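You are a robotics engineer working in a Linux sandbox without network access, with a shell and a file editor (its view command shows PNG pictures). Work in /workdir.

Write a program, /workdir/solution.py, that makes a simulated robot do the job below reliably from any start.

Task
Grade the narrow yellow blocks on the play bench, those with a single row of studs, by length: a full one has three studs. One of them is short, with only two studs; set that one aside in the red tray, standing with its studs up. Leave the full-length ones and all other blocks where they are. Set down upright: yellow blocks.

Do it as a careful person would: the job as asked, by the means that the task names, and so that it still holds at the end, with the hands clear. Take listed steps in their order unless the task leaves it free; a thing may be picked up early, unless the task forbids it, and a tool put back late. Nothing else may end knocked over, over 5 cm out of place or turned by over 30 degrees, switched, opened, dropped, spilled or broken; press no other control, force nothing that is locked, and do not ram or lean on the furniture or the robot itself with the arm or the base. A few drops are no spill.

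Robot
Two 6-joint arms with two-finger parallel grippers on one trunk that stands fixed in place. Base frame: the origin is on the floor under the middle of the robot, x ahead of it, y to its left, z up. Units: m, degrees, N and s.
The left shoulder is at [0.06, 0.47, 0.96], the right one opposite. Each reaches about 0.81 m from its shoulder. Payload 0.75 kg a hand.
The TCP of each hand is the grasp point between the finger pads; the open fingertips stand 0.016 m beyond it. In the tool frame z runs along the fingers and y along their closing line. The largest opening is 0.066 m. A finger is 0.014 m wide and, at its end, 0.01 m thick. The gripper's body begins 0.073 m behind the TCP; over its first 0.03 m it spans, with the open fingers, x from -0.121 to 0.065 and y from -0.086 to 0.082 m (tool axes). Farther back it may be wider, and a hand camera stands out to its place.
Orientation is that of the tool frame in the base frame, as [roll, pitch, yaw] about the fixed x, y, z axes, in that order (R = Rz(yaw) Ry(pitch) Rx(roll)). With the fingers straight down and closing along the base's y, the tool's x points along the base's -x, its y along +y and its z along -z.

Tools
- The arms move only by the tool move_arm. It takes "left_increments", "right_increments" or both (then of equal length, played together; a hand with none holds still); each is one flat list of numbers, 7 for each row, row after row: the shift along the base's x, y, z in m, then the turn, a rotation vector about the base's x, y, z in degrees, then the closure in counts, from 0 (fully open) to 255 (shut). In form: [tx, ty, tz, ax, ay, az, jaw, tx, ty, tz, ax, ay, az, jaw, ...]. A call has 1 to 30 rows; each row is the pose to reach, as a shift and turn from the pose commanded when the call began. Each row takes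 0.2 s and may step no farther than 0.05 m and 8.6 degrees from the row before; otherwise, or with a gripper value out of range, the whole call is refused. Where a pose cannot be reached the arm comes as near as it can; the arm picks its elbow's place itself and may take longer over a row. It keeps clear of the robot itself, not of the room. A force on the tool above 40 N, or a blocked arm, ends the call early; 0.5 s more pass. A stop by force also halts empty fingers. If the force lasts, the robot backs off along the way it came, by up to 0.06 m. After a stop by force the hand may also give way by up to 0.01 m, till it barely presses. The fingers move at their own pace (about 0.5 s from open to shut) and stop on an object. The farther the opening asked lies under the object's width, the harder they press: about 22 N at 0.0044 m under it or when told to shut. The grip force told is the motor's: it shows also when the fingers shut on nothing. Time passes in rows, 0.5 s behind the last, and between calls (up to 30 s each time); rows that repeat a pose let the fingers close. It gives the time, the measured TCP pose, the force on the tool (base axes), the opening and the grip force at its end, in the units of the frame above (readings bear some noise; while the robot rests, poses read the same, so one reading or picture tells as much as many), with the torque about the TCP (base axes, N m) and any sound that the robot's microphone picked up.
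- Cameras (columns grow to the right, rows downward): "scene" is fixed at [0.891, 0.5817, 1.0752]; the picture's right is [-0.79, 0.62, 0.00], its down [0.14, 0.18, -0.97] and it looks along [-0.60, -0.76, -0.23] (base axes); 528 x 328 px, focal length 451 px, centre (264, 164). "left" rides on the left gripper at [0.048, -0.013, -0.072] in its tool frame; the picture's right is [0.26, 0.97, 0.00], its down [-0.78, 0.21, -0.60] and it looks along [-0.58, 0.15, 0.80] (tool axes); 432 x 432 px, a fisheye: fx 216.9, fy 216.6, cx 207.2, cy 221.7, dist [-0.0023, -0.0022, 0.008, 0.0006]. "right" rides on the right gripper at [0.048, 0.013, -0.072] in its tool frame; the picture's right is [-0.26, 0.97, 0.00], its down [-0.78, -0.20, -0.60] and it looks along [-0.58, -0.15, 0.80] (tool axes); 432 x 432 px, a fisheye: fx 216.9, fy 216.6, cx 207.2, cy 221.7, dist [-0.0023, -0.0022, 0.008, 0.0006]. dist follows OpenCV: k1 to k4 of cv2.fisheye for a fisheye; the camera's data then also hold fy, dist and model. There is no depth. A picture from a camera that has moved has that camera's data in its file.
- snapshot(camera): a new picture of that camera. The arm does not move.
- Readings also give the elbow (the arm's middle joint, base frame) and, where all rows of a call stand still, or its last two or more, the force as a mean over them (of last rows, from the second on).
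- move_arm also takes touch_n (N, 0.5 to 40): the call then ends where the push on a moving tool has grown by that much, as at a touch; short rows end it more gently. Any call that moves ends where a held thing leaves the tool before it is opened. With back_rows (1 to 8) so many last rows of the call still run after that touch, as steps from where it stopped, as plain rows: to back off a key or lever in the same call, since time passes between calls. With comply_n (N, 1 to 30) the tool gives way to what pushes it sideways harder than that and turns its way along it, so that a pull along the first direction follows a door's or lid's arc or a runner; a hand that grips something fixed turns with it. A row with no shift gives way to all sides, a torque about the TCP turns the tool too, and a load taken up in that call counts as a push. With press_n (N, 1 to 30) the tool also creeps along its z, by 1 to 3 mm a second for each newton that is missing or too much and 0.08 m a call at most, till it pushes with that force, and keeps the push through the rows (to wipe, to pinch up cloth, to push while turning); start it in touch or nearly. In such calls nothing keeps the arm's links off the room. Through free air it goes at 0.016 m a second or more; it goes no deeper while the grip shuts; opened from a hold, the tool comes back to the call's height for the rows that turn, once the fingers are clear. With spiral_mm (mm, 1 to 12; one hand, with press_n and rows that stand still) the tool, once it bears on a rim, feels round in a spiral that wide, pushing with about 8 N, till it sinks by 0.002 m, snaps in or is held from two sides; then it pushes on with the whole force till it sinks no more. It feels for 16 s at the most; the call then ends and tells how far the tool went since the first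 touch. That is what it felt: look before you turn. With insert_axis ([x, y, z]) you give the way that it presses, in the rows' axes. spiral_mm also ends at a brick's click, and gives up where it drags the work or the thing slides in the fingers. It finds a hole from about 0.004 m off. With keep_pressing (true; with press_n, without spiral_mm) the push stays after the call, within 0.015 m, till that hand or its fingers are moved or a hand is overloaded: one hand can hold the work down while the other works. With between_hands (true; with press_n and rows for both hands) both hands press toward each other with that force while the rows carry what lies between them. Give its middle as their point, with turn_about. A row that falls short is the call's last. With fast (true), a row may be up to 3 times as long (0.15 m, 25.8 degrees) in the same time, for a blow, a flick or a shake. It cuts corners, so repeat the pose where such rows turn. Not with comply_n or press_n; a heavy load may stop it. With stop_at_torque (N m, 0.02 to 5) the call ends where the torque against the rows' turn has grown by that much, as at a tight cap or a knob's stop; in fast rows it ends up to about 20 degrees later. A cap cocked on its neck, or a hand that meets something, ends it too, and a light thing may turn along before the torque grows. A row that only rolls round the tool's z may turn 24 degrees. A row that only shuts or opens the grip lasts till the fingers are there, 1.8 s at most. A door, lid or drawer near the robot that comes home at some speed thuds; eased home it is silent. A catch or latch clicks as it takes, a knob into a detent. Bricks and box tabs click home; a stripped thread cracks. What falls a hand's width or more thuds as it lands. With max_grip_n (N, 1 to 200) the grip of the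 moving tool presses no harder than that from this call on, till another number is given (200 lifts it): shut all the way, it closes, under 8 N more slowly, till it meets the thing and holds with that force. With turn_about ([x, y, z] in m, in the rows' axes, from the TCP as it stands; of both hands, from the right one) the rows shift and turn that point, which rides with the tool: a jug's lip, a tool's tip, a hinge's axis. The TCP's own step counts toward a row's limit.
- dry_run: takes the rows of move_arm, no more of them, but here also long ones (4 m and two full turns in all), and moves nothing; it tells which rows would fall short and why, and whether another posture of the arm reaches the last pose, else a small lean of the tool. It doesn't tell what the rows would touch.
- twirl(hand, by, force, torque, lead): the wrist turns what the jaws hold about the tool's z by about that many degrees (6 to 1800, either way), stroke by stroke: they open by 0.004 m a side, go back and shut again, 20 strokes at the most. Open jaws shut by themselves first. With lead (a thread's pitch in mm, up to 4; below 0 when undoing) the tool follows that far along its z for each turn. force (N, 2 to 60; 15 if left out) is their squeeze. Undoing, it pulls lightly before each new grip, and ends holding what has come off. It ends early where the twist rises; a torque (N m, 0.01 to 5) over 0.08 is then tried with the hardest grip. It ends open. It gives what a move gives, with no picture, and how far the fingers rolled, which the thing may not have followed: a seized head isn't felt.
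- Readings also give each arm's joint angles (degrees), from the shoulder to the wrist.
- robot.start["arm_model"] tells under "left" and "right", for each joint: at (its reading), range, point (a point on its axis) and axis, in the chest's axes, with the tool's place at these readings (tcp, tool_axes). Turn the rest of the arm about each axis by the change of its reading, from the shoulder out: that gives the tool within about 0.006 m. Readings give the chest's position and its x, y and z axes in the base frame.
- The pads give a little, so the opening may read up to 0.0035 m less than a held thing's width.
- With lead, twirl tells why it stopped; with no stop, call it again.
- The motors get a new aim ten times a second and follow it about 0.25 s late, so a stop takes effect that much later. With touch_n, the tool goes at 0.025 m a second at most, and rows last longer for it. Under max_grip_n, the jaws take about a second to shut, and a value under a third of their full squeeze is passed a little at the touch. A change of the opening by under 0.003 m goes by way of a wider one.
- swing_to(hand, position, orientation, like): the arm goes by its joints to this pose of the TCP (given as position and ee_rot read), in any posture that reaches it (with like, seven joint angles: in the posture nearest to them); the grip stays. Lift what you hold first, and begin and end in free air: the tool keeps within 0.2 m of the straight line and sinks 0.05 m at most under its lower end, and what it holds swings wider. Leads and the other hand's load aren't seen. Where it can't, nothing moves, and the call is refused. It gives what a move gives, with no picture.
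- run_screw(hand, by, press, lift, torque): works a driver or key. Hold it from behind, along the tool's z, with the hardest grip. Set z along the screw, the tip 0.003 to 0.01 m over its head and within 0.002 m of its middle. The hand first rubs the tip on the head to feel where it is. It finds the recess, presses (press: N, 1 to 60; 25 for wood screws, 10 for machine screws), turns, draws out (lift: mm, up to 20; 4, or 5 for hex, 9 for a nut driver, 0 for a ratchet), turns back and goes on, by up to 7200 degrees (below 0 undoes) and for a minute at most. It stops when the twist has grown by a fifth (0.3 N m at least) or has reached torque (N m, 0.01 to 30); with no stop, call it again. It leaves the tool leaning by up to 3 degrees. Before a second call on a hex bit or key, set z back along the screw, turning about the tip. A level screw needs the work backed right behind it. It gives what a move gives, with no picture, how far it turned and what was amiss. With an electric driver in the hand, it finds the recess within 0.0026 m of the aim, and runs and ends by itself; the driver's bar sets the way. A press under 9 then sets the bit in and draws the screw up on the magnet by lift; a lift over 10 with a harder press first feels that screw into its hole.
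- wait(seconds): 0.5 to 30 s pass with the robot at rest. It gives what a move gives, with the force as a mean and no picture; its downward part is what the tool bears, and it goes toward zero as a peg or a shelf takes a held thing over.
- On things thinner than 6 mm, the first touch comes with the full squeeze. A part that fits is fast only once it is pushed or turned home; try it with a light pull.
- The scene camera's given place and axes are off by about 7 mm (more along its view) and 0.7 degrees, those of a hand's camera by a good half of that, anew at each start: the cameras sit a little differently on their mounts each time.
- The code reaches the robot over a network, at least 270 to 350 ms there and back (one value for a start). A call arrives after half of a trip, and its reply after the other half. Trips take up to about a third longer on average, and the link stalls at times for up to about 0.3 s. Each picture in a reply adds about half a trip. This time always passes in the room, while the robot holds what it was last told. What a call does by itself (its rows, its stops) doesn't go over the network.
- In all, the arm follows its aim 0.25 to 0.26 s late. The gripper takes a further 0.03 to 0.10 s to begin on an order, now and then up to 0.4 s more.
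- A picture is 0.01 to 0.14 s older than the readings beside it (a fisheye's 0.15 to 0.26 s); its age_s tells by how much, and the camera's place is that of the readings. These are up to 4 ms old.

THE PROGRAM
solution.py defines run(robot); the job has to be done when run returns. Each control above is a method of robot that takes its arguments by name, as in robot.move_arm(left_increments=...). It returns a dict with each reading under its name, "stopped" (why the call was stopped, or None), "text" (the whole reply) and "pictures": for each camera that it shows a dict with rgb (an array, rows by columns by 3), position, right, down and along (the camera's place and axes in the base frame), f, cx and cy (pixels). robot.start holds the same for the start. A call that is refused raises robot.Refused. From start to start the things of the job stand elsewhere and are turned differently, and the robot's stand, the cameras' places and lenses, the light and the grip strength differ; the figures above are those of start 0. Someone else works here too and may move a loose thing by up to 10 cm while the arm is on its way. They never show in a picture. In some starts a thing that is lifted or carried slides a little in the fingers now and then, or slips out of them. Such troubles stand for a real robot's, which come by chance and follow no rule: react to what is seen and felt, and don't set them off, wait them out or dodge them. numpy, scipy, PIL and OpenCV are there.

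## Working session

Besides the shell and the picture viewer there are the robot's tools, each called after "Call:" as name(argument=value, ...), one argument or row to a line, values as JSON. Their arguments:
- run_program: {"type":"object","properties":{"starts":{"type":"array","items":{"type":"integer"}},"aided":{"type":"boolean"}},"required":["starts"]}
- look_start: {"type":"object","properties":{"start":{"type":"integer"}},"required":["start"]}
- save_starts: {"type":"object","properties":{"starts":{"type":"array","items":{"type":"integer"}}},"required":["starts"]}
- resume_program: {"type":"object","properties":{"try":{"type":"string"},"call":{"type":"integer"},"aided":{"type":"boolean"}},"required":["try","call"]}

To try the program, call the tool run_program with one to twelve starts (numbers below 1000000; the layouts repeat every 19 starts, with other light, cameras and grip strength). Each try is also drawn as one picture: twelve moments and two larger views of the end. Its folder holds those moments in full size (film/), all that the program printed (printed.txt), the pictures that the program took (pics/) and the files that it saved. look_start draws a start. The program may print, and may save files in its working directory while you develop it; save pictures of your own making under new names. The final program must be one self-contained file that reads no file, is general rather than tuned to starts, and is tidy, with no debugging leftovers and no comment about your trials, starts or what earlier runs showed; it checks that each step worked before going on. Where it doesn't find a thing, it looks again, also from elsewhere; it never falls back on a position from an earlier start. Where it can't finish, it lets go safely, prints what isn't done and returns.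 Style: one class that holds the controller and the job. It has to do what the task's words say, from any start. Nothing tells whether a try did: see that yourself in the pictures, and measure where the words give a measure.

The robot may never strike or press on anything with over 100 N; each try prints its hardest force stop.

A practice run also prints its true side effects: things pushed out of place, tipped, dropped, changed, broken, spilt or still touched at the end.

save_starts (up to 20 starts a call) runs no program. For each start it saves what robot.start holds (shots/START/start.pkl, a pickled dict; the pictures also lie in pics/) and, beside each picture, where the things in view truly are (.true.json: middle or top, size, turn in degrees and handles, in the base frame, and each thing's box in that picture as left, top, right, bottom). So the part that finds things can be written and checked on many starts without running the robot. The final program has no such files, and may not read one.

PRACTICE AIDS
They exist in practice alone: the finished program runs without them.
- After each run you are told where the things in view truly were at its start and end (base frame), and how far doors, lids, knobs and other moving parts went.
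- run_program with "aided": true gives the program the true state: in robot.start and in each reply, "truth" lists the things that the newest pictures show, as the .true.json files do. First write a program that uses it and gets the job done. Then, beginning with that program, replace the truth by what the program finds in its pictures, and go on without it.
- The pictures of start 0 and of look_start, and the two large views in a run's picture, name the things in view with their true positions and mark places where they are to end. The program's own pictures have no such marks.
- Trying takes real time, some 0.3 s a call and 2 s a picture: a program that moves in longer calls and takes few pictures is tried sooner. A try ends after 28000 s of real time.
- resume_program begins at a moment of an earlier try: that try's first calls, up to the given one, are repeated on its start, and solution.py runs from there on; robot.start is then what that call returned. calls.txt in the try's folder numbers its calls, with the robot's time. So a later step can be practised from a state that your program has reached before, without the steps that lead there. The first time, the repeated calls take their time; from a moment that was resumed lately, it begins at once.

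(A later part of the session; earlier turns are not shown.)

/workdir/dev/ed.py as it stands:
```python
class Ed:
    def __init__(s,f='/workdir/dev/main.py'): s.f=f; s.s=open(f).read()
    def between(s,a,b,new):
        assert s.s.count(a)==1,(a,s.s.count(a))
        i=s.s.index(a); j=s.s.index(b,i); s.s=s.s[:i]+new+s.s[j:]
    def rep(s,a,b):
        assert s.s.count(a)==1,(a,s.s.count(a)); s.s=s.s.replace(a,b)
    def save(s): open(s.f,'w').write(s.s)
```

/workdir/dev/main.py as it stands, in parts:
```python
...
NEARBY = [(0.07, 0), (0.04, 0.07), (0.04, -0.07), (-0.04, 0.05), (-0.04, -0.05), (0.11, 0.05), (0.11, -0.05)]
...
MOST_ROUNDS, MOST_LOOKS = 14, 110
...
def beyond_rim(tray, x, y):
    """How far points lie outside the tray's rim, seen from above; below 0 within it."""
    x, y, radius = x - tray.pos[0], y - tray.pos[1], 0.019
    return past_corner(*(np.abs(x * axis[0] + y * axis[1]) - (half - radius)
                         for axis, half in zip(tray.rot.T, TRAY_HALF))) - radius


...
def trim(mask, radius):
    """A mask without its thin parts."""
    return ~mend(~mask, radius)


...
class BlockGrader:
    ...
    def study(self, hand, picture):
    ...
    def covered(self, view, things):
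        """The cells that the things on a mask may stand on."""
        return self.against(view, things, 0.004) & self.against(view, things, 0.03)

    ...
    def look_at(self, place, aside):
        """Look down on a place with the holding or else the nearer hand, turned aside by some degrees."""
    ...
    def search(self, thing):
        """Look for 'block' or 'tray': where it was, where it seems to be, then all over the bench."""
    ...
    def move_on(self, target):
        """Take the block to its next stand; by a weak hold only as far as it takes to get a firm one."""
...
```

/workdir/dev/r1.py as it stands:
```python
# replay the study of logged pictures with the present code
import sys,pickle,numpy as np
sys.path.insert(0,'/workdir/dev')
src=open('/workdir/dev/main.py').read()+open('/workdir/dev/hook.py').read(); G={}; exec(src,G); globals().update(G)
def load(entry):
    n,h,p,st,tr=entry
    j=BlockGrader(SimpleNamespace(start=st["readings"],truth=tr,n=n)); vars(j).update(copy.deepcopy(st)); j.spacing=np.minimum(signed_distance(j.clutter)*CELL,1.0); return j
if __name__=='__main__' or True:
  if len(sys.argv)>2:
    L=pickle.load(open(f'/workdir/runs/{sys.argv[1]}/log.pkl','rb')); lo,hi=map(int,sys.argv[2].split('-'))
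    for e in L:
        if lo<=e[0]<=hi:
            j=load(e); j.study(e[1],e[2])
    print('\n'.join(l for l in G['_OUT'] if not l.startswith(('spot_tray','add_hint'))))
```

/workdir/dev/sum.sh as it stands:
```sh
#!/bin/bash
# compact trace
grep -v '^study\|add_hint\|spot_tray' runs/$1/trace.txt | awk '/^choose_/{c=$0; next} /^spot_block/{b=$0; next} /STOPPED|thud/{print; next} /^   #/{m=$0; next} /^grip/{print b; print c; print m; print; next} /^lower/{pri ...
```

```bash
cd /workdir; grep -v '^   #' runs/024_start1209/trace.txt | cut -c1-200 | head -120
```

```text
add_hint upright [350 -40 766] yaw 62 c20 o0.95 f0.99 b0.91 s34 lean[0.2 -0.3] ERR[2 11] -4 tilt 0 
spot_block upright [350 -44 760] yaw 64 c7 o0.97 f1.00 b1.00 s43 lean[1.7 2.6] ERR[2 7] -2 tilt 0 
study #0 right lean [0.7 1.0] bench 0.760 mount [-4 -1 3] 140 (2.3s)
spot_tray upright [412 202 770] yaw 28 c7 o0.98 f1.00 b0.91 s103 lean[3.0 -0.0] ERR[-7 7] -0 tilt None 
add_hint upright [347 -66 758] yaw 67 c17 o0.96 f0.99 b0.73 s28 lean[-1.9 -0.9] ERR[-1 -15] 1 tilt 0 
spot_block none 
study #0 left lean [3.0 -0.0] bench 0.760 mount [0 7 -2] 192 (1.7s)
spot_tray upright [426 198 767] yaw 28 c34 o0.97 f0.99 b0.66 s93 lean[1.3 1.5] ERR[7 3] -0 tilt None 
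spot_block upright [351 -48 760] yaw 65 c5 o0.97 f1.00 b1.00 s56 lean[-0.7 0.8] ERR[3 3] -1 tilt 0 
study #3 right lean [0.4 1.4] bench 0.760 mount [-4 -1 3] 140 (1.9s)
search == True (1.9s)
choose_grasp hand=left needs=block cost=182.8[0 0 37] [351 -48 797] tilt 7 roll -0 yaw -115 gap 41 
spot_block upright [345 -54 762] yaw 65 c49 o0.94 f0.98 b0.95 s62 lean[-1.2 -0.8] ERR[-3 -3] -1 tilt 0 
study #6 left lean [3.0 -0.0] bench 0.762 mount [0 7 -2] 192 (1.6s)
choose_grasp hand=left needs=block cost=183.1[0 0 37] [345 -54 799] tilt 2 roll 2 yaw -115 gap 40 
spot_block upright [346 -52 762] yaw 65 c26 o0.97 f0.99 b0.98 s77 lean[-1.0 -1.3] ERR[-2 -1] -1 tilt 0 
study #8 left lean [2.6 -0.5] bench 0.762 mount [0 7 -2] 192 (1.9s)
choose_grasp hand=left needs=block cost=183.8[0 0 37] [346 -52 799] tilt 2 roll 3 yaw -115 gap 40 
reach_round == True 
grip == True 
choose_stand hand=left rest=upright needs=tray cost=178.9 [444 230 808] tilt 0 roll 0 yaw -120 gap 8 
watch_hold [1 0 35] tilt 0 ERR [-0 -2 1] true tilt 1 
spot_tray upright [420 199 769] yaw 28 c5 o0.99 f1.00 b0.63 s151 lean[-0.4 -0.0] ERR[1 4] 0 tilt None 
study #19 left lean [2.6 -0.5] bench 0.762 mount [0 7 -2] 192 
choose_stand none 
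spot_tray upright [427 198 766] yaw 28 c27 o0.98 f0.99 b0.65 s92 lean[1.2 1.0] ERR[8 3] -0 tilt None 
spot_block upright [351 -46 760] yaw 64 c8 o0.97 f1.00 b1.00 s58 lean[-0.3 1.3] ERR[2 4] -1 tilt 0 
study #54 right lean [0.3 1.9] bench 0.760 mount [-4 -1 3] 140 (2.1s)
search == True (2.1s)
choose_grasp hand=left needs=block cost=183.6[0 0 37] [351 -46 797] tilt 7 roll 0 yaw -116 gap 41 
spot_block upright [359 6 760] yaw 66 c46 o0.96 f0.98 b1.00 s69 lean[-2.3 -0.5] ERR[-1 -3] -0 tilt 0 
study #57 left lean [2.6 -0.5] bench 0.760 mount [0 7 -1] 149 (1.8s)
spot_tray upright [417 190 763] yaw 28 c10 o0.99 f1.00 b0.46 s139 lean[-1.0 0.0] ERR[-2 -5] 0 tilt None 
spot_block upright [356 10 762] yaw 65 c18 o0.97 f0.99 b1.00 s58 lean[0.3 0.5] ERR[-4 1] -1 tilt 0 
study #59 left lean [2.7 -0.4] bench 0.762 mount [-0 6 -1] 47 (2.1s)
search == True (2.2s)
choose_grasp none 
spot_tray upright [416 190 762] yaw 28 c8 o0.99 f1.00 b0.47 s140 lean[-1.2 0.2] ERR[-3 -5] 0 tilt None 
spot_block upright [357 12 762] yaw 66 c15 o0.97 f0.99 b1.00 s56 lean[1.0 0.1] ERR[-3 3] -0 tilt 0 (1.6s)
study #61 left lean [3.1 -0.3] bench 0.762 mount [0 6 -1] 33 (2.6s)
search == True (2.7s)
choose_grasp none 
spot_tray upright [416 191 764] yaw 28 c7 o0.99 f1.00 b0.46 s142 lean[-1.1 0.2] ERR[-3 -4] 0 tilt None 
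spot_block upright [357 13 762] yaw 66 c15 o0.97 f0.99 b1.00 s56 lean[1.1 -0.1] ERR[-3 4] -0 tilt 0 
study #63 left lean [3.6 -0.4] bench 0.762 mount [0 6 -1] 33 (1.9s)
search == True (2.0s)
choose_grasp none 
spot_tray upright [415 190 765] yaw 28 c9 o0.99 f1.00 b0.46 s142 lean[-1.5 0.3] ERR[-4 -5] 0 tilt None 
spot_block upright [358 12 761] yaw 66 c13 o0.97 f0.99 b1.00 s56 lean[0.7 -0.4] ERR[-2 3] 0 tilt 0 
study #65 left lean [3.8 -0.5] bench 0.761 mount [0 6 -1] 33 (2.1s)
search == True (2.2s)
choose_grasp none 
spot_tray upright [416 191 766] yaw 28 c9 o0.99 f1.00 b0.47 s143 lean[-1.8 0.1] ERR[-3 -4] 0 tilt None 
spot_block upright [358 12 761] yaw 66 c11 o0.97 f0.99 b1.00 s56 lean[-0.0 -0.1] ERR[-2 3] 0 tilt 0 
study #67 left lean [3.8 -0.6] bench 0.761 mount [0 6 -1] 33 (2.1s)
search == True (2.1s)
choose_grasp none 
spot_tray upright [415 191 766] yaw 28 c9 o0.99 f1.00 b0.45 s139 lean[-1.5 0.3] ERR[-4 -4] 0 tilt None 
spot_block upright [357 12 761] yaw 66 c11 o0.97 f1.00 b1.00 s55 lean[0.0 -0.0] ERR[-3 3] -0 tilt 0 
study #69 left lean [3.8 -0.6] bench 0.761 mount [0 6 -1] 33 (2.0s)
search == True (2.1s)
choose_grasp none 
spot_tray upright [415 191 765] yaw 29 c8 o0.99 f1.00 b0.46 s143 lean[-1.7 0.3] ERR[-4 -4] 1 tilt None 
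spot_block upright [358 12 761] yaw 66 c12 o0.97 f1.00 b1.00 s57 lean[-0.0 -0.2] ERR[-2 3] 0 tilt 0 
study #71 left lean [3.8 -0.7] bench 0.761 mount [0 6 -1] 33 (2.1s)
search == True (2.1s)
choose_grasp none 
spot_tray upright [415 191 765] yaw 28 c9 o0.99 f1.00 b0.45 s143 lean[-1.8 0.4] ERR[-4 -4] 0 tilt None 
spot_block upright [358 13 761] yaw 66 c13 o0.97 f0.99 b1.00 s57 lean[0.7 -0.1] ERR[-2 4] -0 tilt 0 
study #73 left lean [4.1 -0.7] bench 0.761 mount [0 6 -1] 33 (2.1s)
search == True (2.1s)
choose_grasp none 
spot_tray upright [416 191 765] yaw 28 c9 o0.99 f1.00 b0.44 s143 lean[-1.8 0.5] ERR[-3 -4] 0 tilt None 
spot_block upright [358 13 762] yaw 66 c16 o0.96 f0.99 b1.00 s58 lean[0.2 0.1] ERR[-2 4] 0 tilt 0 (1.8s)
study #75 left lean [4.2 -0.7] bench 0.762 mount [0 6 -1] 33 (2.9s)
search == True (2.9s)
choose_grasp none 
spot_tray upright [416 191 766] yaw 28 c9 o0.99 f1.00 b0.45 s142 lean[-1.8 0.4] ERR[-3 -4] 0 tilt None 
spot_block upright [358 12 761] yaw 66 c12 o0.97 f0.99 b1.00 s57 lean[-0.1 -0.1] ERR[-2 3] 0 tilt 0 
study #77 left lean [4.2 -0.7] bench 0.761 mount [0 6 -1] 33 (2.1s)
search == True (2.1s)
choose_grasp none 
spot_tray upright [415 191 766] yaw 28 c9 o0.99 f1.00 b0.45 s142 lean[-1.8 0.5] ERR[-4 -4] 0 tilt None 
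spot_block upright [358 12 761] yaw 66 c12 o0.96 f0.99 b1.00 s56 lean[-0.3 0.0] ERR[-2 3] 0 tilt 0 
study #79 left lean [4.0 -0.7] bench 0.761 mount [0 6 -1] 33 (2.4s)
search == True (2.5s)
choose_grasp none 
spot_tray upright [415 191 766] yaw 28 c9 o0.99 f1.00 b0.45 s141 lean[-1.6 0.5] ERR[-4 -4] 0 tilt None 
spot_block upright [358 12 761] yaw 66 c13 o0.96 f0.99 b1.00 s56 lean[0.1 -0.2] ERR[-2 3] -0 tilt 0 
study #81 left lean [4.1 -0.8] bench 0.761 mount [0 6 -1] 33 (1.8s)
search == True (1.8s)
choose_grasp none 
spot_tray upright [416 191 765] yaw 28 c10 o0.99 f1.00 b0.44 s142 lean[-1.7 0.6] ERR[-3 -4] 0 tilt None 
spot_block upright [358 13 762] yaw 66 c10 o0.97 f1.00 b1.00 s57 lean[0.2 0.0] ERR[-2 4] 0 tilt 0 
study #83 left lean [4.1 -0.8] bench 0.762 mount [0 6 -1] 33 (2.0s)
search == True (2.0s)
choose_grasp none 
```

View /workdir/runs/024_start1209/film.png

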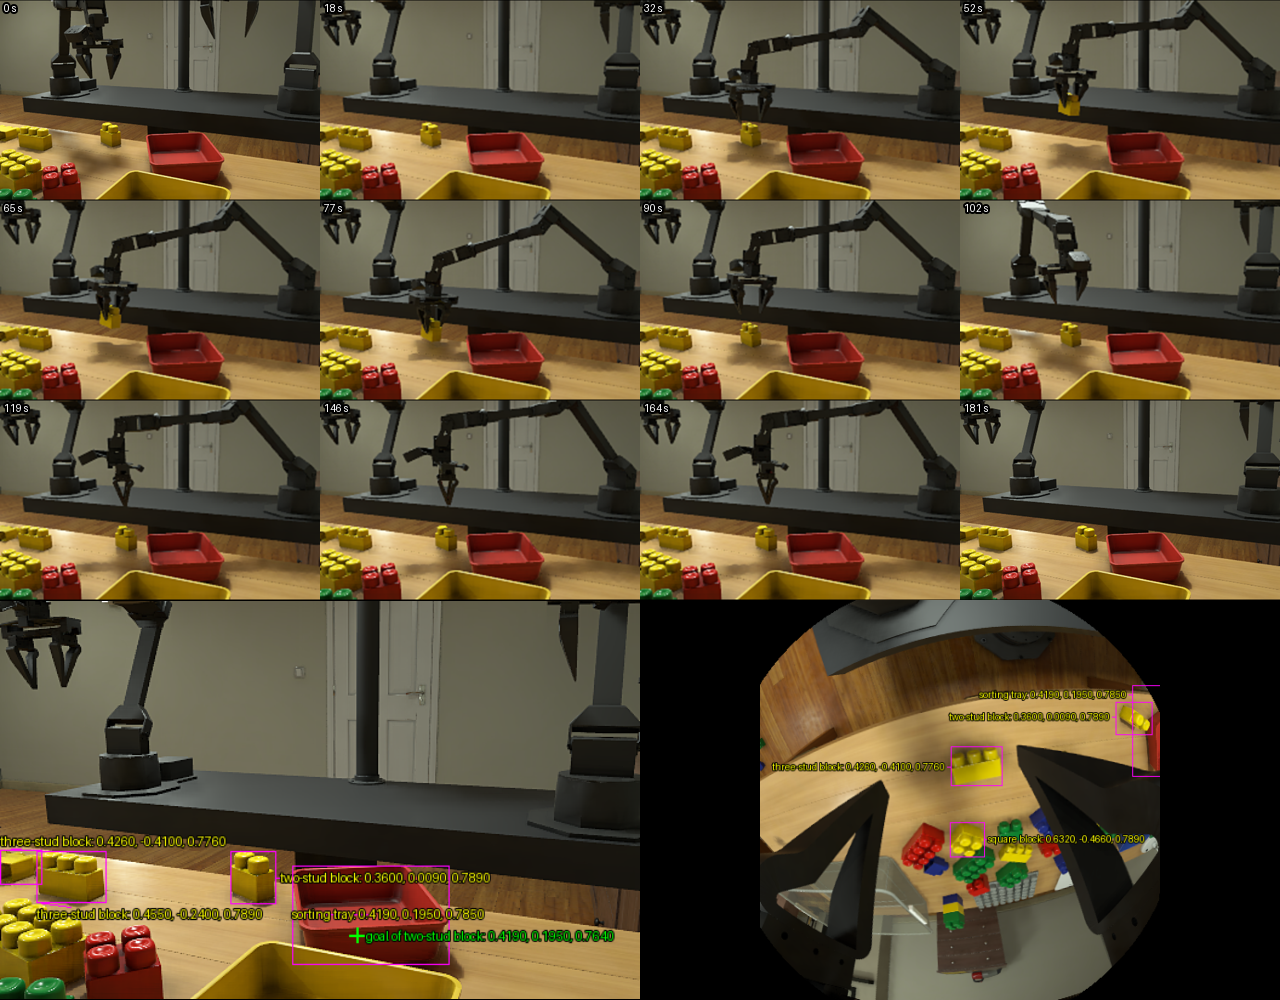

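```bash
cd /workdir; export OMP_NUM_THREADS=1; cat > dev/c1.py <<'E'
import sys; a=sys.argv[1:]; sys.argv=sys.argv[:1]
exec(open('/workdir/dev/r1.py').read())
L=pickle.load(open(f'/workdir/runs/{a[0]}/log.pkl','rb'))
ims=[]
for e in [L[int(i)] for i in a[1].split(',')]:
    j=load(e); j.study(e[1],e[2])
    m=np.zeros(j.free.shape+(3,),np.uint8); m[j.free]=(90,90,90); m[j.clutter]=(255,255,0)
    if j.tray:
        d=beyond_rim(j.tray,j.cells[...,0],j.cells[...,1]); m[np.abs(d)<.002]=(255,0,0)
    m=m[::-1,::-1]; p=cv2.resize(e[2]['rgb'],(m.shape[0],m.shape[0]))
    ims.append(np.hstack([p,m])); print(e[0],e[1],bool(j.tray))
cv2.imwrite('/workdir/dev/v.png',np.vstack(ims)[...,::-1])
E
python dev/c1.py 024_start1209 0,1,5
```

```text
0 right False
0 left True
19 left True
```

View /workdir/dev/v.png

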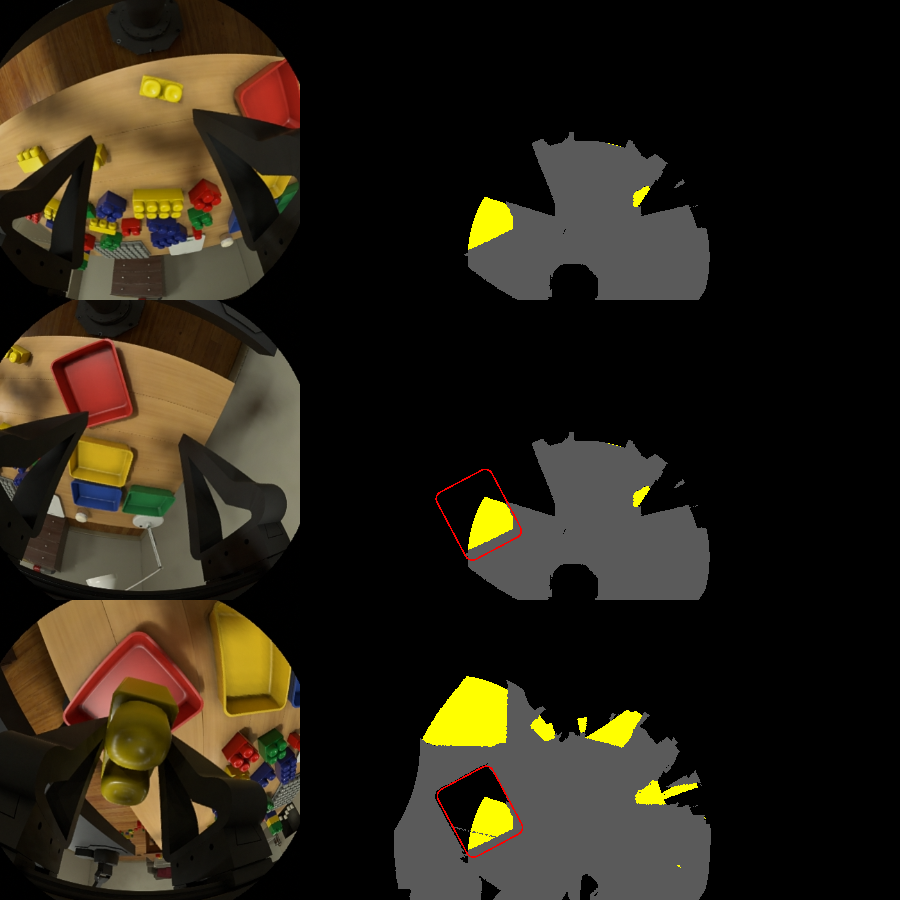

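```bash
cd /workdir; dev/sum.sh 024_start1208; grep -n '^   #' runs/024_start1208/trace.txt | sed -n 8,40p | cut -c1-190
```

```text
spot_block upright [525 -16 756] yaw 11 c8 o0.97 f1.00 b1.00 s56 lean[0.6 1.6] ERR[1 -0] -0 tilt 0 
search == True (2.0s)
spot_block upright [524 -14 759] yaw 11 c40 o0.97 f0.98 b0.87 s91 lean[0.1 1.4] ERR[0 2] 0 tilt 0 (1.5s)
choose_way_out == [ 0.00517638 -0.01931852  0.        ] 
   #17 mv r rows 4 t=45.0 [540 -12 817] cmd [0 0 0] F [-0.1 -0.1 4.9] w 0.0270  
grip == True 
spot_block upright [527 -39 758] yaw 12 c9 o0.97 f1.00 b1.00 s54 lean[0.7 0.6] ERR[0 1] -1 tilt 0 
search == True (2.0s)
spot_block upright [530 -38 758] yaw 13 c70 o0.95 f0.99 b0.92 s94 lean[-0.5 -1.3] ERR[3 2] -0 tilt 0 (1.6s)
choose_grasp hand=right needs=block cost=7.5[0 0 37] [530 -38 795] tilt 30 roll 0 yaw 13 gap 30 
   #41 mv r rows 4 t=90.4 [530 -37 796] cmd [0 0 0] F [-8.6 -10.0 4.1] w 0.0319  
grip == True 
watch_hold [-0 0 37] tilt 3 ERR [-2 6 -5] true tilt 3 
watch_hold [0 0 37] tilt 4 ERR [-2 6 -5] true tilt 4 
watch_hold [0 0 37] tilt 5 ERR [-2 6 -5] true tilt 5 
choose_stand hand=right rest=upright needs=tray cost=5.8 [431 102 800] tilt 32 roll -1 yaw 74 gap 14 
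   #60 mv r rows 1 t=124.9 [433 101 798] cmd [0 0 7] F [-7.1 -7.7 5.5] w 0.0319  
lower == True 
spot_block upright [432 100 765] yaw 70 c30 o0.96 f0.99 b1.00 s61 lean[1.1 1.6] ERR[-3 3] -5 tilt 0 
search == True (2.6s)
32:   #11 mv r rows 2 t=36.5 [540 -12 857] cmd [-1 -0 -8] F [5.1 7.0 5.2] w 0.0527  
33:   #12 mv r rows 2 t=37.8 [540 -10 850] cmd [2 -0 -8] F [3.1 5.3 4.3] w 0.0527  
34:   #13 mv r rows 2 t=39.1 [541 -12 841] cmd [2 2 -3] F [-17.5 -23.0 2.0] w 0.0527  
35:   #14 mv r rows 2 t=40.4 [541 -10 834] cmd [-2 2 -9] F [-13.5 -18.7 3.1] w 0.0527  
36:   #15 mv r rows 3 t=41.9 [540 -11 827] cmd [-2 -3 -12] F [5.7 6.3 4.7] w 0.0527  
37:   #16 mv r rows 2 t=43.1 [540 -12 819] cmd [1 -0 -8] F [4.8 6.2 4.6] w 0.0527  
39:   #17 mv r rows 4 t=45.0 [540 -12 817] cmd [0 0 0] F [-0.1 -0.1 4.9] w 0.0270  
41:   #18 mv r rows 5 t=46.8 [539 -11 821] cmd [4 5 33] F [-5.0 -8.3 -6.9] w 0.0270  
42:   #19 mv r rows 2 t=48.1 [540 -12 825] cmd [0 -2 3] F [19.3 25.2 -6.6] w 0.0270  
43:   #20 mv r rows 4 t=49.9 [546 -31 827] cmd [5 -20 2] F [15.1 18.1 -6.5] w 0.0270  
44:   #21 mv r rows 4 t=51.6 [546 -32 827] cmd [-2 -3 -21] F [4.2 5.5 1.7] w 0.0270  
45:   #22 mv r rows 2 t=52.9 [547 -31 827] cmd [-0 -0 -6] F [5.6 6.7 4.6] w 0.0270  
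46:   #23 mv r rows 2 t=54.1 [547 -31 825] cmd [-0 -0 -4] F [4.0 5.2 4.9] w 0.0270  
47:   #24 mv r rows 1 t=55.4 [546 -32 824] cmd [0 0 6] F [-5.0 -6.2 0.1] w 0.0270  
48:   #25 mv r rows 4 t=57.7 [546 -32 823] cmd [0 0 0] F [-1.2 -1.7 1.2] w 0.0660  
49:   #26 mv r rows 5 t=59.5 [547 -30 874] cmd [4 4 76] F [-2.8 -2.4 -9.2] w 0.0660  
50:   #27 mv r rows 9 t=62.3 [499 -72 918] cmd [-50 -45 33] F [-10.5 -8.4 -7.9] w 0.0660  
56:   #29 mv r rows 8 t=68.3 [479 -52 868] cmd [-22 22 -51] F [15.5 18.9 -2.7] w 0.0660  
61:   #31 mv r rows 8 t=74.4 [526 -37 854] cmd [50 14 -31] F [-19.0 -19.1 0.1] w 0.0660  
62:   #32 mv r rows 2 t=75.7 [529 -36 851] cmd [2 -0 -3] F [-4.2 -2.8 2.9] w 0.0660  
67:   #34 mv r rows 2 t=80.5 [530 -39 844] cmd [1 -2 -8] F [-11.7 -11.6 3.4] w 0.0660  
68:   #35 mv r rows 3 t=82.0 [530 -39 837] cmd [-3 -2 -12] F [4.7 5.6 5.2] w 0.0660  
69:   #36 mv r rows 2 t=83.2 [530 -38 827] cmd [2 4 -3] F [-15.8 -18.4 2.2] w 0.0660  
70:   #37 mv r rows 3 t=84.7 [530 -38 820] cmd [-3 -3 -13] F [2.0 3.1 5.3] w 0.0660  
71:   #38 mv r rows 2 t=86.0 [530 -40 810] cmd [0 -0 -8] F [-0.2 -1.1 4.3] w 0.0660  
72:   #39 mv r rows 2 t=87.2 [530 -38 804] cmd [0 2 -8] F [0.9 1.2 5.9] w 0.0660  
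73:   #40 mv r rows 2 t=88.5 [530 -37 796] cmd [3 2 -4] F [-14.2 -14.6 4.2] w 0.0660  
75:   #41 mv r rows 4 t=90.4 [530 -37 796] cmd [0 0 0] F [-8.6 -10.0 4.1] w 0.0319  
77:   #42 mv r rows 7 t=92.7 [531 -37 885] cmd [2 1 118] F [-3.0 -4.7 -8.1] w 0.0319  
78:   #43 mv r rows 2 t=94.0 [531 -36 896] cmd [-2 -2 6] F [21.5 24.2 -0.6] w 0.0319  
80:   #44 mv r rows 12 t=97.8 [417 26 922] cmd [-116 63 23] F [16.3 19.7 -0.8] w 0.0319  
85:   #46 mv r rows 12 t=103.7 [423 101 882] cmd [7 76 -57] F [-17.5 -26.8 -1.2] w 0.0319  
90:   #48 mv r rows 3 t=107.5 [430 103 881] cmd [10 2 -2] F [-19.4 -26.4 0.4] w 0.0319  
```

```bash
cd /workdir; grep 'choose_\|spot_tray' runs/024_start1208/trace.txt | cut -c1-170; python dev/c1.py 024_start1208 0,1,3
```

```text
spot_tray upright [428 110 756] yaw 89 c20 o0.98 f1.00 b0.75 s103 lean[-0.3 0.1] ERR[-7 -12] 1 tilt None 
spot_tray upright [427 126 766] yaw 83 c5 o0.99 f1.00 b0.86 s108 lean[-0.1 -0.1] ERR[-8 4] -5 tilt None 
spot_tray upright [433 117 767] yaw 87 c72 o0.95 f0.97 b0.50 s126 lean[0.8 3.7] ERR[-2 -5] -1 tilt None 
choose_grasp hand=right needs=block cost=24.4[16 0 59] [542 -13 815] tilt 38 roll -0 yaw 11 gap 17 
spot_tray upright [434 122 767] yaw 88 c38 o0.99 f0.99 b0.48 s141 lean[0.8 -0.6] ERR[-1 -0] -0 tilt None 
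choose_grasp hand=right needs=block cost=24.6[16 0 59] [541 -10 818] tilt 38 roll -0 yaw 12 gap 16 
spot_tray upright [441 124 758] yaw 88 c28 o0.98 f0.99 b0.41 s112 lean[0.6 -2.0] ERR[6 2] 0 tilt None 
choose_grasp hand=right needs=block cost=24.7[16 0 59] [540 -11 818] tilt 38 roll -0 yaw 11 gap 16 
choose_way_out == [ 0.00517638 -0.01931852  0.        ] 
spot_tray upright [432 121 768] yaw 87 c45 o0.97 f0.99 b0.65 s122 lean[1.3 2.4] ERR[-3 -1] -1 tilt None 
choose_grasp hand=right needs=block cost=2.9[0 0 27] [527 -39 785] tilt 30 roll -0 yaw 12 gap 20 
spot_tray upright [441 128 760] yaw 87 c28 o0.99 f1.00 b0.47 s135 lean[1.6 0.7] ERR[6 6] -1 tilt None 
choose_grasp hand=right needs=block cost=8.6[0 0 37] [528 -37 796] tilt 30 roll 0 yaw 13 gap 30 
spot_tray upright [436 117 758] yaw 89 c31 o0.99 f1.00 b0.44 s120 lean[-1.5 -2.8] ERR[1 -5] 1 tilt None 
choose_grasp hand=right needs=block cost=7.5[0 0 37] [530 -38 795] tilt 30 roll 0 yaw 13 gap 30 
choose_stand hand=right rest=upright needs=tray cost=4.0 [439 99 801] tilt 33 roll -1 yaw 74 gap 14 
spot_tray upright [426 122 759] yaw 85 c62 o0.96 f0.99 b0.63 s145 lean[0.1 2.4] ERR[-9 -0] -3 tilt None 
choose_stand hand=right rest=upright needs=tray cost=2.9 [424 102 800] tilt 31 roll -0 yaw 75 gap 17 
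spot_tray upright [432 122 759] yaw 89 c13 o0.99 f1.00 b0.47 s213 lean[0.6 -1.0] ERR[-3 0] 1 tilt None 
choose_stand hand=right rest=upright needs=tray cost=3.5 [431 102 800] tilt 32 roll -1 yaw 74 gap 14 
spot_tray upright [432 123 759] yaw 89 c23 o0.99 f1.00 b0.42 s216 lean[0.7 -1.2] ERR[-3 1] 1 tilt None 
choose_stand hand=right rest=upright needs=tray cost=5.8 [431 102 800] tilt 32 roll -1 yaw 74 gap 14 
spot_tray upright [436 125 764] yaw 83 c16 o0.99 f1.00 b0.82 s207 lean[-0.7 1.1] ERR[-0 1] -5 tilt None 
0 right True
0 left True
5 right True
```

View /workdir/dev/v.png

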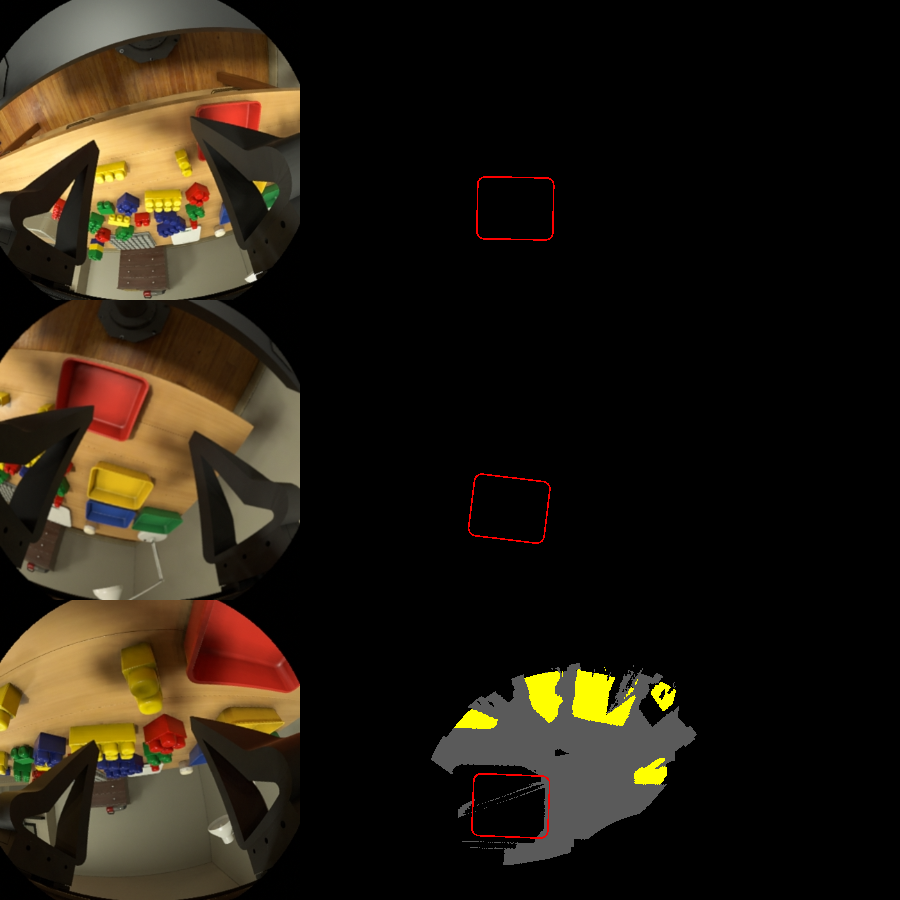

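```bash
cd /workdir; export OMP_NUM_THREADS=1; python - <<'E'
import pickle,numpy as np,glob
rec=sum((pickle.load(open(f,'rb')) for f in glob.glob('/workdir/dev/nts?.pkl')),[])
ok=lambda r: bool(np.all((r[8][:,1,0]>.02)&(r[8][:,1,1]>.3)))
for r in rec:
    if r[1]=='lone_block' and r[7]>38 and r[5]>.7 and r[4]>.84 and r[6]<100 and (r[2]!='two-stud block' or r[6]>55 or r[4]<.92):
        print(r[0],r[2],'strip',ok(r),'o%.2f b%.2f c%.0f s%.0f'%r[4:8])
E
cat > dev/edit10.py <<'E'
import sys; sys.path.insert(0,'/workdir/dev')
from ed import Ed
e=Ed()
e.rep('''        taken = self.covered(view, trim(things, 2)) & ~free
        self.clutter = self.clutter & ~free | taken
''','''        taken = self.covered(view, trim(things, 2)) & ~free
        if self.tray:
            self.clutter &= beyond_rim(self.tray, *np.moveaxis(self.cells, -1, 0)) > 0.01
        self.clutter = self.clutter & ~free | taken
''')
e.rep('''        """Note which cells are free, but for the short block, and which have other things on them."""
''','''        """Note which cells are free, but for the short block, and which have things other than the tray on them."""
''')
e.rep('''        for _ in range(MOST_ROUNDS):
            if not self.search("block"):''','''        for shift in islice(cycle(NEARBY), MOST_ROUNDS):
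            if not self.search("block"):''')
e.rep('''            if target:
                self.move_on(target)
        return False
''','''            if target:
                self.move_on(target)
            else:
                self.look_at(self.block.place + [*shift, 0], 50)
        return False
''')
e.rep('from types import SimpleNamespace\n','from itertools import cycle, islice\nfrom types import SimpleNamespace\n')
e.save()
E
python dev/edit10.py; python dev/c1.py 024_start1209 2
```

```text
020_1080#8 two-stud block strip True o0.97 b0.98 c81 s109
023_15#22 three-stud block strip False o0.97 b0.72 c12 s52
023_15#24 three-stud block strip False o0.97 b0.71 c12 s52
023_15#88 three-stud block strip False o0.97 b0.73 c18 s49
023_7#27 three-stud block strip False o0.96 b0.71 c16 s46
020_1042#6 two-stud block strip True o0.94 b0.98 c71 s73
020_1042#47 two-stud block strip True o0.95 b1.00 c62 s64
020_1042#49 two-stud block strip True o0.96 b1.00 c57 s85
021_1107#13 two-stud block strip True o0.97 b0.90 c57 s98
023_0#29 two-stud block strip True o0.95 b1.00 c74 s94
023_12#96 three-stud block strip False o0.97 b0.74 c21 s47
023_12#122 three-stud block strip False o0.95 b0.74 c21 s48
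023_2#38 three-stud block strip True o0.89 b0.90 c84 s41
3 right True
```

```bash
cd /workdir; python - <<'E'
import sys; sys.path.insert(0,'/workdir/dev')
from ed import Ed
e=Ed()
e.rep('fit.overlap > 0.9 and fit.cost < 60 and fit.backed > 0.7','fit.overlap > 0.9 and fit.cost < max(fit.size, 60) and fit.backed > 0.7')
e.save()
E
cp dev/main.py dev/main_v10.py; cat dev/main.py dev/hook.py > solution.py
```

```text
(no output)
```

Call:
run_program(
  starts=[1209,1210,1211,1212,1213,1214,1215,1216,1217,1218,1219,1220],
  aided=true,
)

```text
start 1209: the program ran to its end; ended at 99 s after 45 calls; force stops 0; side effects: none; picture: runs/025_start1209/film.png
truly, at the start (base frame, m): two-stud block middle [0.348, -0.051, 0.789], turned 66.0 degrees; tray red top [0.419, 0.195, 0.764], turned 28.0 degrees; three-stud block middle [0.455, -0.24, 0.789], turned -90.0 degrees; sorting tray middle [0.419, 0.195, 0.785], turned 28.0 degrees; eight-stud block middle [0.635, -0.107, 0.789], turned -102.0 degrees; square block middle [0.641, 0.026, 0.789], turned -42.0 degrees; square block middle [0.627, -0.241, 0.789], turned -53.0 degrees; three-stud block middle [0.426, -0.41, 0.776], turned -90.0 degrees; sorting tray middle [0.655, 0.24, 0.785], turned -91.0 degrees; two-stud block middle [0.643, -0.345, 0.776], turned -92.0 degrees; three-stud block middle [0.75, -0.112, 0.789], turned -127.0 degrees; square block middle [0.749, 0.018, 0.789], turned -70.0 degrees
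truly, at the end (base frame, m): two-stud block middle [0.42, 0.19, 0.793], turned 30.0 degrees; tray red top [0.419, 0.195, 0.764], turned 28.0 degrees; three-stud block middle [0.426, -0.41, 0.776], turned -90.0 degrees; three-stud block middle [0.455, -0.24, 0.789], turned -90.0 degrees; sorting tray middle [0.419, 0.195, 0.785], turned 28.0 degrees
Done: the short yellow block stands upright in the red tray.
calls 45 looks 6 clock 99.1 picks ['True'] lowers ['True'] stops 0

start 1210: the program ran to its end; ended at 97 s after 40 calls; force stops 0; side effects: none; picture: runs/025_start1210/film.png
truly, at the start (base frame, m): two-stud block middle [0.363, -0.105, 0.789], turned 120.0 degrees; tray red top [0.429, 0.135, 0.764], turned -63.0 degrees; sorting tray middle [0.429, 0.135, 0.785], turned -63.0 degrees; three-stud block middle [0.455, -0.34, 0.789], turned -90.0 degrees; eight-stud block middle [0.635, -0.207, 0.789], turned -102.0 degrees; square block middle [0.641, -0.074, 0.789], turned -42.0 degrees; square block middle [0.627, -0.341, 0.789], turned -53.0 degrees; sorting tray middle [0.655, 0.14, 0.785], turned -91.0 degrees
truly, at the end (base frame, m): two-stud block middle [0.428, 0.14, 0.793], turned 107.0 degrees; tray red top [0.429, 0.135, 0.764], turned -62.0 degrees; three-stud block middle [0.426, -0.51, 0.776], turned -90.0 degrees; three-stud block middle [0.455, -0.34, 0.789], turned -90.0 degrees
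truly, parts that move: left bench drawer slides from 0 (shut) to 360 (open) mm: 0 at the start, 0 to 0 on the way, 0 at the end
Done: the short yellow block stands upright in the red tray.
calls 40 looks 6 clock 96.9 picks ['True'] lowers ['True'] stops 0

start 1211: the program ran to its end; ended at 194 s after 84 calls; force stops 0; side effects: none; picture: runs/025_start1211/film.png
truly, at the start (base frame, m): two-stud block middle [0.449, -0.109, 0.789], turned -110.0 degrees; tray red top [0.433, 0.128, 0.764], turned 166.0 degrees; sorting tray middle [0.433, 0.128, 0.785], turned 166.0 degrees; three-stud block middle [0.505, -0.34, 0.789], turned -90.0 degrees; square block middle [0.691, -0.074, 0.789], turned -42.0 degrees; eight-stud block middle [0.685, -0.207, 0.789], turned -102.0 degrees
truly, at the end (base frame, m): two-stud block middle [0.432, 0.126, 0.793], turned -17.0 degrees; tray red top [0.433, 0.128, 0.764], turned 166.0 degrees; three-stud block middle [0.476, -0.51, 0.776], turned -90.0 degrees; three-stud block middle [0.505, -0.34, 0.789], turned -90.0 degrees
truly, parts that move: left bench drawer slides from 0 (shut) to 360 (open) mm: 0 at the start, 0 to 0 on the way, 0 at the end; middle bench drawer slides from 0 (shut) to 360 (open) mm: 0 at the start, 0 to 0 on the way, 0 at the end
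Done: the short yellow block stands upright in the red tray.
calls 84 looks 11 clock 194.2 picks ['True', 'True'] lowers ['True', 'True'] stops 0

start 1212: the program ran to its end; ended at 95 s after 39 calls; force stops 0; side effects: none; picture: runs/025_start1212/film.png
truly, at the start (base frame, m): two-stud block middle [0.435, -0.141, 0.789], turned -10.0 degrees; tray red top [0.373, 0.024, 0.764], turned -42.0 degrees; sorting tray middle [0.373, 0.024, 0.785], turned -42.0 degrees; three-stud block middle [0.405, -0.34, 0.789], turned -90.0 degrees; eight-stud block middle [0.585, -0.207, 0.789], turned -102.0 degrees; square block middle [0.577, -0.341, 0.789], turned -53.0 degrees; square block middle [0.591, -0.074, 0.789], turned -42.0 degrees; sorting tray middle [0.605, 0.14, 0.785], turned -91.0 degrees; three-stud block middle [0.376, -0.51, 0.776], turned -90.0 degrees; left bench drawer middle [0.473, 0.095, 0.632], slid to 0.0 (shut 0.0, open 0.36); two-stud block middle [0.593, -0.445, 0.776], turned -92.0 degrees; three-stud block middle [0.7, -0.212, 0.789], turned -127.0 degrees; two-stud block middle [0.697, -0.315, 0.789], turned -90.0 degrees; square block middle [0.699, -0.082, 0.789], turned -70.0 degrees
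truly, at the end (base frame, m): two-stud block middle [0.372, 0.023, 0.793], turned -44.0 degrees; tray red top [0.374, 0.025, 0.764], turned -42.0 degrees; three-stud block middle [0.376, -0.51, 0.776], turned -90.0 degrees; three-stud block middle [0.405, -0.34, 0.789], turned -90.0 degrees; square block middle [0.577, -0.341, 0.789], turned -53.0 degrees; two-stud block middle [0.593, -0.445, 0.776], turned -92.0 degrees; square block middle [0.582, -0.566, 0.789], turned -42.0 degrees
truly, parts that move: left bench drawer slides from 0 (shut) to 360 (open) mm: 0 at the start, 0 to 0 on the way, 0 at the end; middle bench drawer slides from 0 (shut) to 360 (open) mm: 0 at the start, 0 to 0 on the way, 0 at the end
Done: the short yellow block stands upright in the red tray.
calls 39 looks 6 clock 94.4 picks ['True'] lowers ['True'] stops 0

start 1213: the program ran to its end; ended at 175 s after 70 calls; force stops 0; side effects: none; picture: runs/025_start1213/film.png
truly, at the start (base frame, m): two-stud block middle [0.432, -0.108, 0.789], turned -62.0 degrees; tray red top [0.386, 0.146, 0.764], turned 142.0 degrees; sorting tray middle [0.386, 0.146, 0.785], turned 142.0 degrees; three-stud block middle [0.455, -0.29, 0.789], turned -90.0 degrees; sorting tray middle [0.655, 0.19, 0.785], turned -91.0 degrees; square block middle [0.641, -0.024, 0.789], turned -42.0 degrees; eight-stud block middle [0.635, -0.157, 0.789], turned -102.0 degrees; square block middle [0.627, -0.291, 0.789], turned -53.0 degrees; three-stud block middle [0.426, -0.46, 0.776], turned -90.0 degrees
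truly, at the end (base frame, m): two-stud block middle [0.379, 0.131, 0.793], turned -123.0 degrees; tray red top [0.386, 0.146, 0.764], turned 142.0 degrees; three-stud block middle [0.426, -0.46, 0.776], turned -90.0 degrees; three-stud block middle [0.455, -0.29, 0.789], turned -90.0 degrees; sorting tray middle [0.386, 0.146, 0.785], turned 142.0 degrees; square block middle [0.632, -0.516, 0.789], turned -42.0 degrees
Done: the short yellow block stands upright in the red tray.
calls 70 looks 9 clock 175.0 picks ['False', 'True'] lowers ['True'] stops 0

start 1214: the program ran to its end; ended at 475 s after 238 calls; force stops 0; side effects: none; picture: runs/025_start1214/film.png
truly, at the start (base frame, m): two-stud block middle [0.49, -0.088, 0.789], turned 66.0 degrees; tray red top [0.4, 0.162, 0.764], turned 56.0 degrees; sorting tray middle [0.4, 0.162, 0.785], turned 56.0 degrees; three-stud block middle [0.455, -0.29, 0.789], turned -90.0 degrees; sorting tray middle [0.655, 0.19, 0.785], turned -91.0 degrees; square block middle [0.641, -0.024, 0.789], turned -42.0 degrees; eight-stud block middle [0.635, -0.157, 0.789], turned -102.0 degrees; square block middle [0.627, -0.291, 0.789], turned -53.0 degrees
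truly, at the end (base frame, m): two-stud block middle [0.407, 0.168, 0.793], turned 110.0 degrees; tray red top [0.406, 0.167, 0.764], turned 53.0 degrees; three-stud block middle [0.426, -0.46, 0.776], turned -90.0 degrees; three-stud block middle [0.455, -0.29, 0.789], turned -90.0 degrees; sorting tray middle [0.406, 0.167, 0.785], turned 53.0 degrees; square block middle [0.632, -0.516, 0.789], turned -42.0 degrees
Done: the short yellow block stands upright in the red tray.
calls 238 looks 34 clock 474.7 picks ['True', 'True', 'True', 'True'] lowers ['False', 'False', 'False', 'False', 'False', 'False', 'False', 'False', 'True', 'True'] stops 0

start 1215: the program ran to its end; ended at 115 s after 47 calls; force stops 0; side effects: none; picture: runs/025_start1215/film.png
truly, at the start (base frame, m): two-stud block middle [0.462, -0.18, 0.789], turned -66.0 degrees; tray red top [0.391, -0.001, 0.764], turned -26.0 degrees; three-stud block middle [0.405, -0.34, 0.789], turned -90.0 degrees; square block middle [0.577, -0.341, 0.789], turned -53.0 degrees; sorting tray middle [0.391, -0.001, 0.785], turned -26.0 degrees; eight-stud block middle [0.585, -0.207, 0.789], turned -102.0 degrees; two-stud block middle [0.593, -0.445, 0.776], turned -92.0 degrees; three-stud block middle [0.376, -0.51, 0.776], turned -90.0 degrees; two-stud block middle [0.697, -0.314, 0.789], turned -90.0 degrees; square block middle [0.582, -0.566, 0.789], turned -42.0 degrees; three-stud block middle [0.7, -0.212, 0.789], turned -127.0 degrees; three-stud block middle [0.699, -0.425, 0.776], turned -118.0 degrees; square block middle [0.591, -0.074, 0.789], turned -42.0 degrees; sorting tray middle [0.605, 0.14, 0.785], turned -91.0 degrees; eight-stud block middle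 [0.703, -0.564, 0.789], turned -46.0 degrees; square block middle [0.699, -0.082, 0.789], turned -70.0 degrees
truly, at the end (base frame, m): two-stud block middle [0.389, -0.005, 0.793], turned -94.0 degrees; tray red top [0.391, -0.001, 0.764], turned -26.0 degrees; three-stud block middle [0.376, -0.51, 0.776], turned -90.0 degrees; three-stud block middle [0.405, -0.34, 0.789], turned -90.0 degrees; square block middle [0.577, -0.341, 0.789], turned -53.0 degrees; two-stud block middle [0.593, -0.445, 0.776], turned -92.0 degrees; square block middle [0.582, -0.566, 0.789], turned -42.0 degrees
Done: the short yellow block stands upright in the red tray.
calls 47 looks 8 clock 114.8 picks ['True'] lowers ['True'] stops 0

start 1216: the program ran to its end; ended at 227 s after 90 calls; force stops 0; side effects: none; picture: runs/025_start1216/film.png
truly, at the start (base frame, m): two-stud block middle [0.53, -0.188, 0.789], turned -113.0 degrees; tray red top [0.562, 0.138, 0.764], turned 165.0 degrees; sorting tray middle [0.562, 0.138, 0.785], turned 165.0 degrees; three-stud block middle [0.605, -0.34, 0.789], turned -90.0 degrees
truly, at the end (base frame, m): two-stud block middle [0.56, 0.136, 0.793], turned 168.0 degrees; three-stud block middle [0.576, -0.51, 0.776], turned -90.0 degrees; three-stud block middle [0.605, -0.34, 0.789], turned -90.0 degrees
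truly, parts that move: middle bench drawer slides from 0 (shut) to 360 (open) mm: 0 at the start, 0 to 0 on the way, 0 at the end; left bench drawer slides from 0 (shut) to 360 (open) mm: 0 at the start, 0 to 0 on the way, 0 at the end
Done: the short yellow block stands upright in the red tray.
calls 90 looks 14 clock 227.1 picks ['True', 'True'] lowers ['True', 'True'] stops 0

start 1217: the program ran to its end; ended at 103 s after 43 calls; force stops 0; side effects: none; picture: runs/025_start1217/film.png
truly, at the start (base frame, m): two-stud block middle [0.334, -0.119, 0.789], turned 106.0 degrees; tray red top [0.342, 0.138, 0.764], turned -53.0 degrees; sorting tray middle [0.342, 0.138, 0.785], turned -53.0 degrees; three-stud block middle [0.355, -0.29, 0.789], turned -90.0 degrees; sorting tray middle [0.555, 0.19, 0.785], turned -91.0 degrees; square block middle [0.541, -0.024, 0.789], turned -42.0 degrees; eight-stud block middle [0.535, -0.157, 0.789], turned -102.0 degrees; square block middle [0.527, -0.291, 0.789], turned -53.0 degrees; three-stud block middle [0.326, -0.46, 0.776], turned -90.0 degrees; square block middle [0.649, -0.032, 0.789], turned -70.0 degrees; three-stud block middle [0.65, -0.162, 0.789], turned -127.0 degrees; two-stud block middle [0.543, -0.395, 0.776], turned -92.0 degrees; two-stud block middle [0.647, -0.264, 0.789], turned -90.0 degrees
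truly, at the end (base frame, m): two-stud block middle [0.347, 0.136, 0.793], turned 63.0 degrees; tray red top [0.342, 0.138, 0.764], turned -53.0 degrees; three-stud block middle [0.326, -0.46, 0.776], turned -90.0 degrees; three-stud block middle [0.355, -0.29, 0.789], turned -90.0 degrees; square block middle [0.532, -0.516, 0.789], turned -42.0 degrees; two-stud block middle [0.543, -0.395, 0.776], turned -92.0 degrees; square block middle [0.527, -0.291, 0.789], turned -53.0 degrees; eight-stud block middle [0.533, -0.64, 0.789], turned -47.0 degrees; sorting tray middle [0.342, 0.138, 0.785], turned -53.0 degrees
Done: the short yellow block stands upright in the red tray.
calls 43 looks 6 clock 103.3 picks ['True'] lowers ['True'] stops 0

start 1218: the program ran to its end; ended at 103 s after 43 calls; force stops 0; side effects: none; picture: runs/025_start1218/film.png
truly, at the start (base frame, m): two-stud block middle [0.573, -0.26, 0.789], turned 78.0 degrees; tray red top [0.433, 0.063, 0.764], turned -170.0 degrees; sorting tray middle [0.433, 0.063, 0.785], turned -170.0 degrees; three-stud block middle [0.505, -0.44, 0.789], turned -90.0 degrees; eight-stud block middle [0.685, -0.307, 0.789], turned -102.0 degrees; square block middle [0.691, -0.174, 0.789], turned -42.0 degrees; square block middle [0.677, -0.441, 0.789], turned -53.0 degrees; three-stud block middle [0.476, -0.61, 0.776], turned -90.0 degrees
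truly, at the end (base frame, m): two-stud block middle [0.411, 0.057, 0.793], turned 44.0 degrees; tray red top [0.434, 0.065, 0.764], turned -170.0 degrees; three-stud block middle [0.505, -0.44, 0.789], turned -90.0 degrees; three-stud block middle [0.476, -0.61, 0.776], turned -90.0 degrees
truly, parts that move: left bench drawer slides from 0 (shut) to 360 (open) mm: 0 at the start, 0 to 0 on the way, 0 at the end; middle bench drawer slides from 0 (shut) to 360 (open) mm: 0 at the start, 0 to 0 on the way, 0 at the end
Done: the short yellow block stands upright in the red tray.
calls 43 looks 6 clock 102.4 picks ['True'] lowers ['True'] stops 0

start 1219: the program ran to its end; ended at 195 s after 82 calls; force stops 0; side effects: none; picture: runs/025_start1219/film.png
truly, at the start (base frame, m): two-stud block middle [0.422, -0.089, 0.789], turned -108.0 degrees; tray red top [0.476, 0.199, 0.764], turned 43.0 degrees; sorting tray middle [0.476, 0.199, 0.785], turned 43.0 degrees; three-stud block middle [0.505, -0.29, 0.789], turned -90.0 degrees; eight-stud block middle [0.685, -0.157, 0.789], turned -102.0 degrees; square block middle [0.691, -0.024, 0.789], turned -42.0 degrees; sorting tray middle [0.705, 0.19, 0.785], turned -91.0 degrees
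truly, at the end (base frame, m): two-stud block middle [0.49, 0.214, 0.793], turned 44.0 degrees; tray red top [0.476, 0.199, 0.764], turned 43.0 degrees; three-stud block middle [0.476, -0.46, 0.776], turned -90.0 degrees; three-stud block middle [0.505, -0.29, 0.789], turned -90.0 degrees; sorting tray middle [0.476, 0.199, 0.785], turned 43.0 degrees
truly, parts that move: left bench drawer slides from 0 (shut) to 360 (open) mm: 0 at the start, 0 to 0 on the way, 0 at the end; middle bench drawer slides from 0 (shut) to 360 (open) mm: 0 at the start, 0 to 0 on the way, 0 at the end
Done: the short yellow block stands upright in the red tray.
calls 82 looks 13 clock 194.4 picks ['True', 'True'] lowers ['True', 'True'] stops 0

start 1220: the program ran to its end; ended at 117 s after 46 calls; force stops 0; side effects: none; picture: runs/025_start1220/film.png
truly, at the start (base frame, m): two-stud block middle [0.333, -0.105, 0.789], turned -117.0 degrees; tray red top [0.378, 0.142, 0.764], turned -79.0 degrees; sorting tray middle [0.378, 0.142, 0.785], turned -79.0 degrees; sorting tray middle [0.605, 0.14, 0.785], turned -91.0 degrees; square block middle [0.591, -0.074, 0.789], turned -42.0 degrees; three-stud block middle [0.405, -0.34, 0.789], turned -90.0 degrees; eight-stud block middle [0.585, -0.207, 0.789], turned -102.0 degrees
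truly, at the end (base frame, m): two-stud block middle [0.383, 0.141, 0.793], turned -149.0 degrees; tray red top [0.378, 0.142, 0.764], turned -79.0 degrees; three-stud block middle [0.376, -0.51, 0.776], turned -90.0 degrees; three-stud block middle [0.405, -0.34, 0.789], turned -90.0 degrees; square block middle [0.577, -0.341, 0.789], turned -53.0 degrees; square block middle [0.582, -0.566, 0.789], turned -42.0 degrees; two-stud block middle [0.593, -0.445, 0.776], turned -92.0 degrees; sorting tray middle [0.378, 0.142, 0.785], turned -79.0 degrees
Done: the short yellow block stands upright in the red tray.
calls 46 looks 7 clock 116.6 picks ['True'] lowers ['True'] stops 0
```

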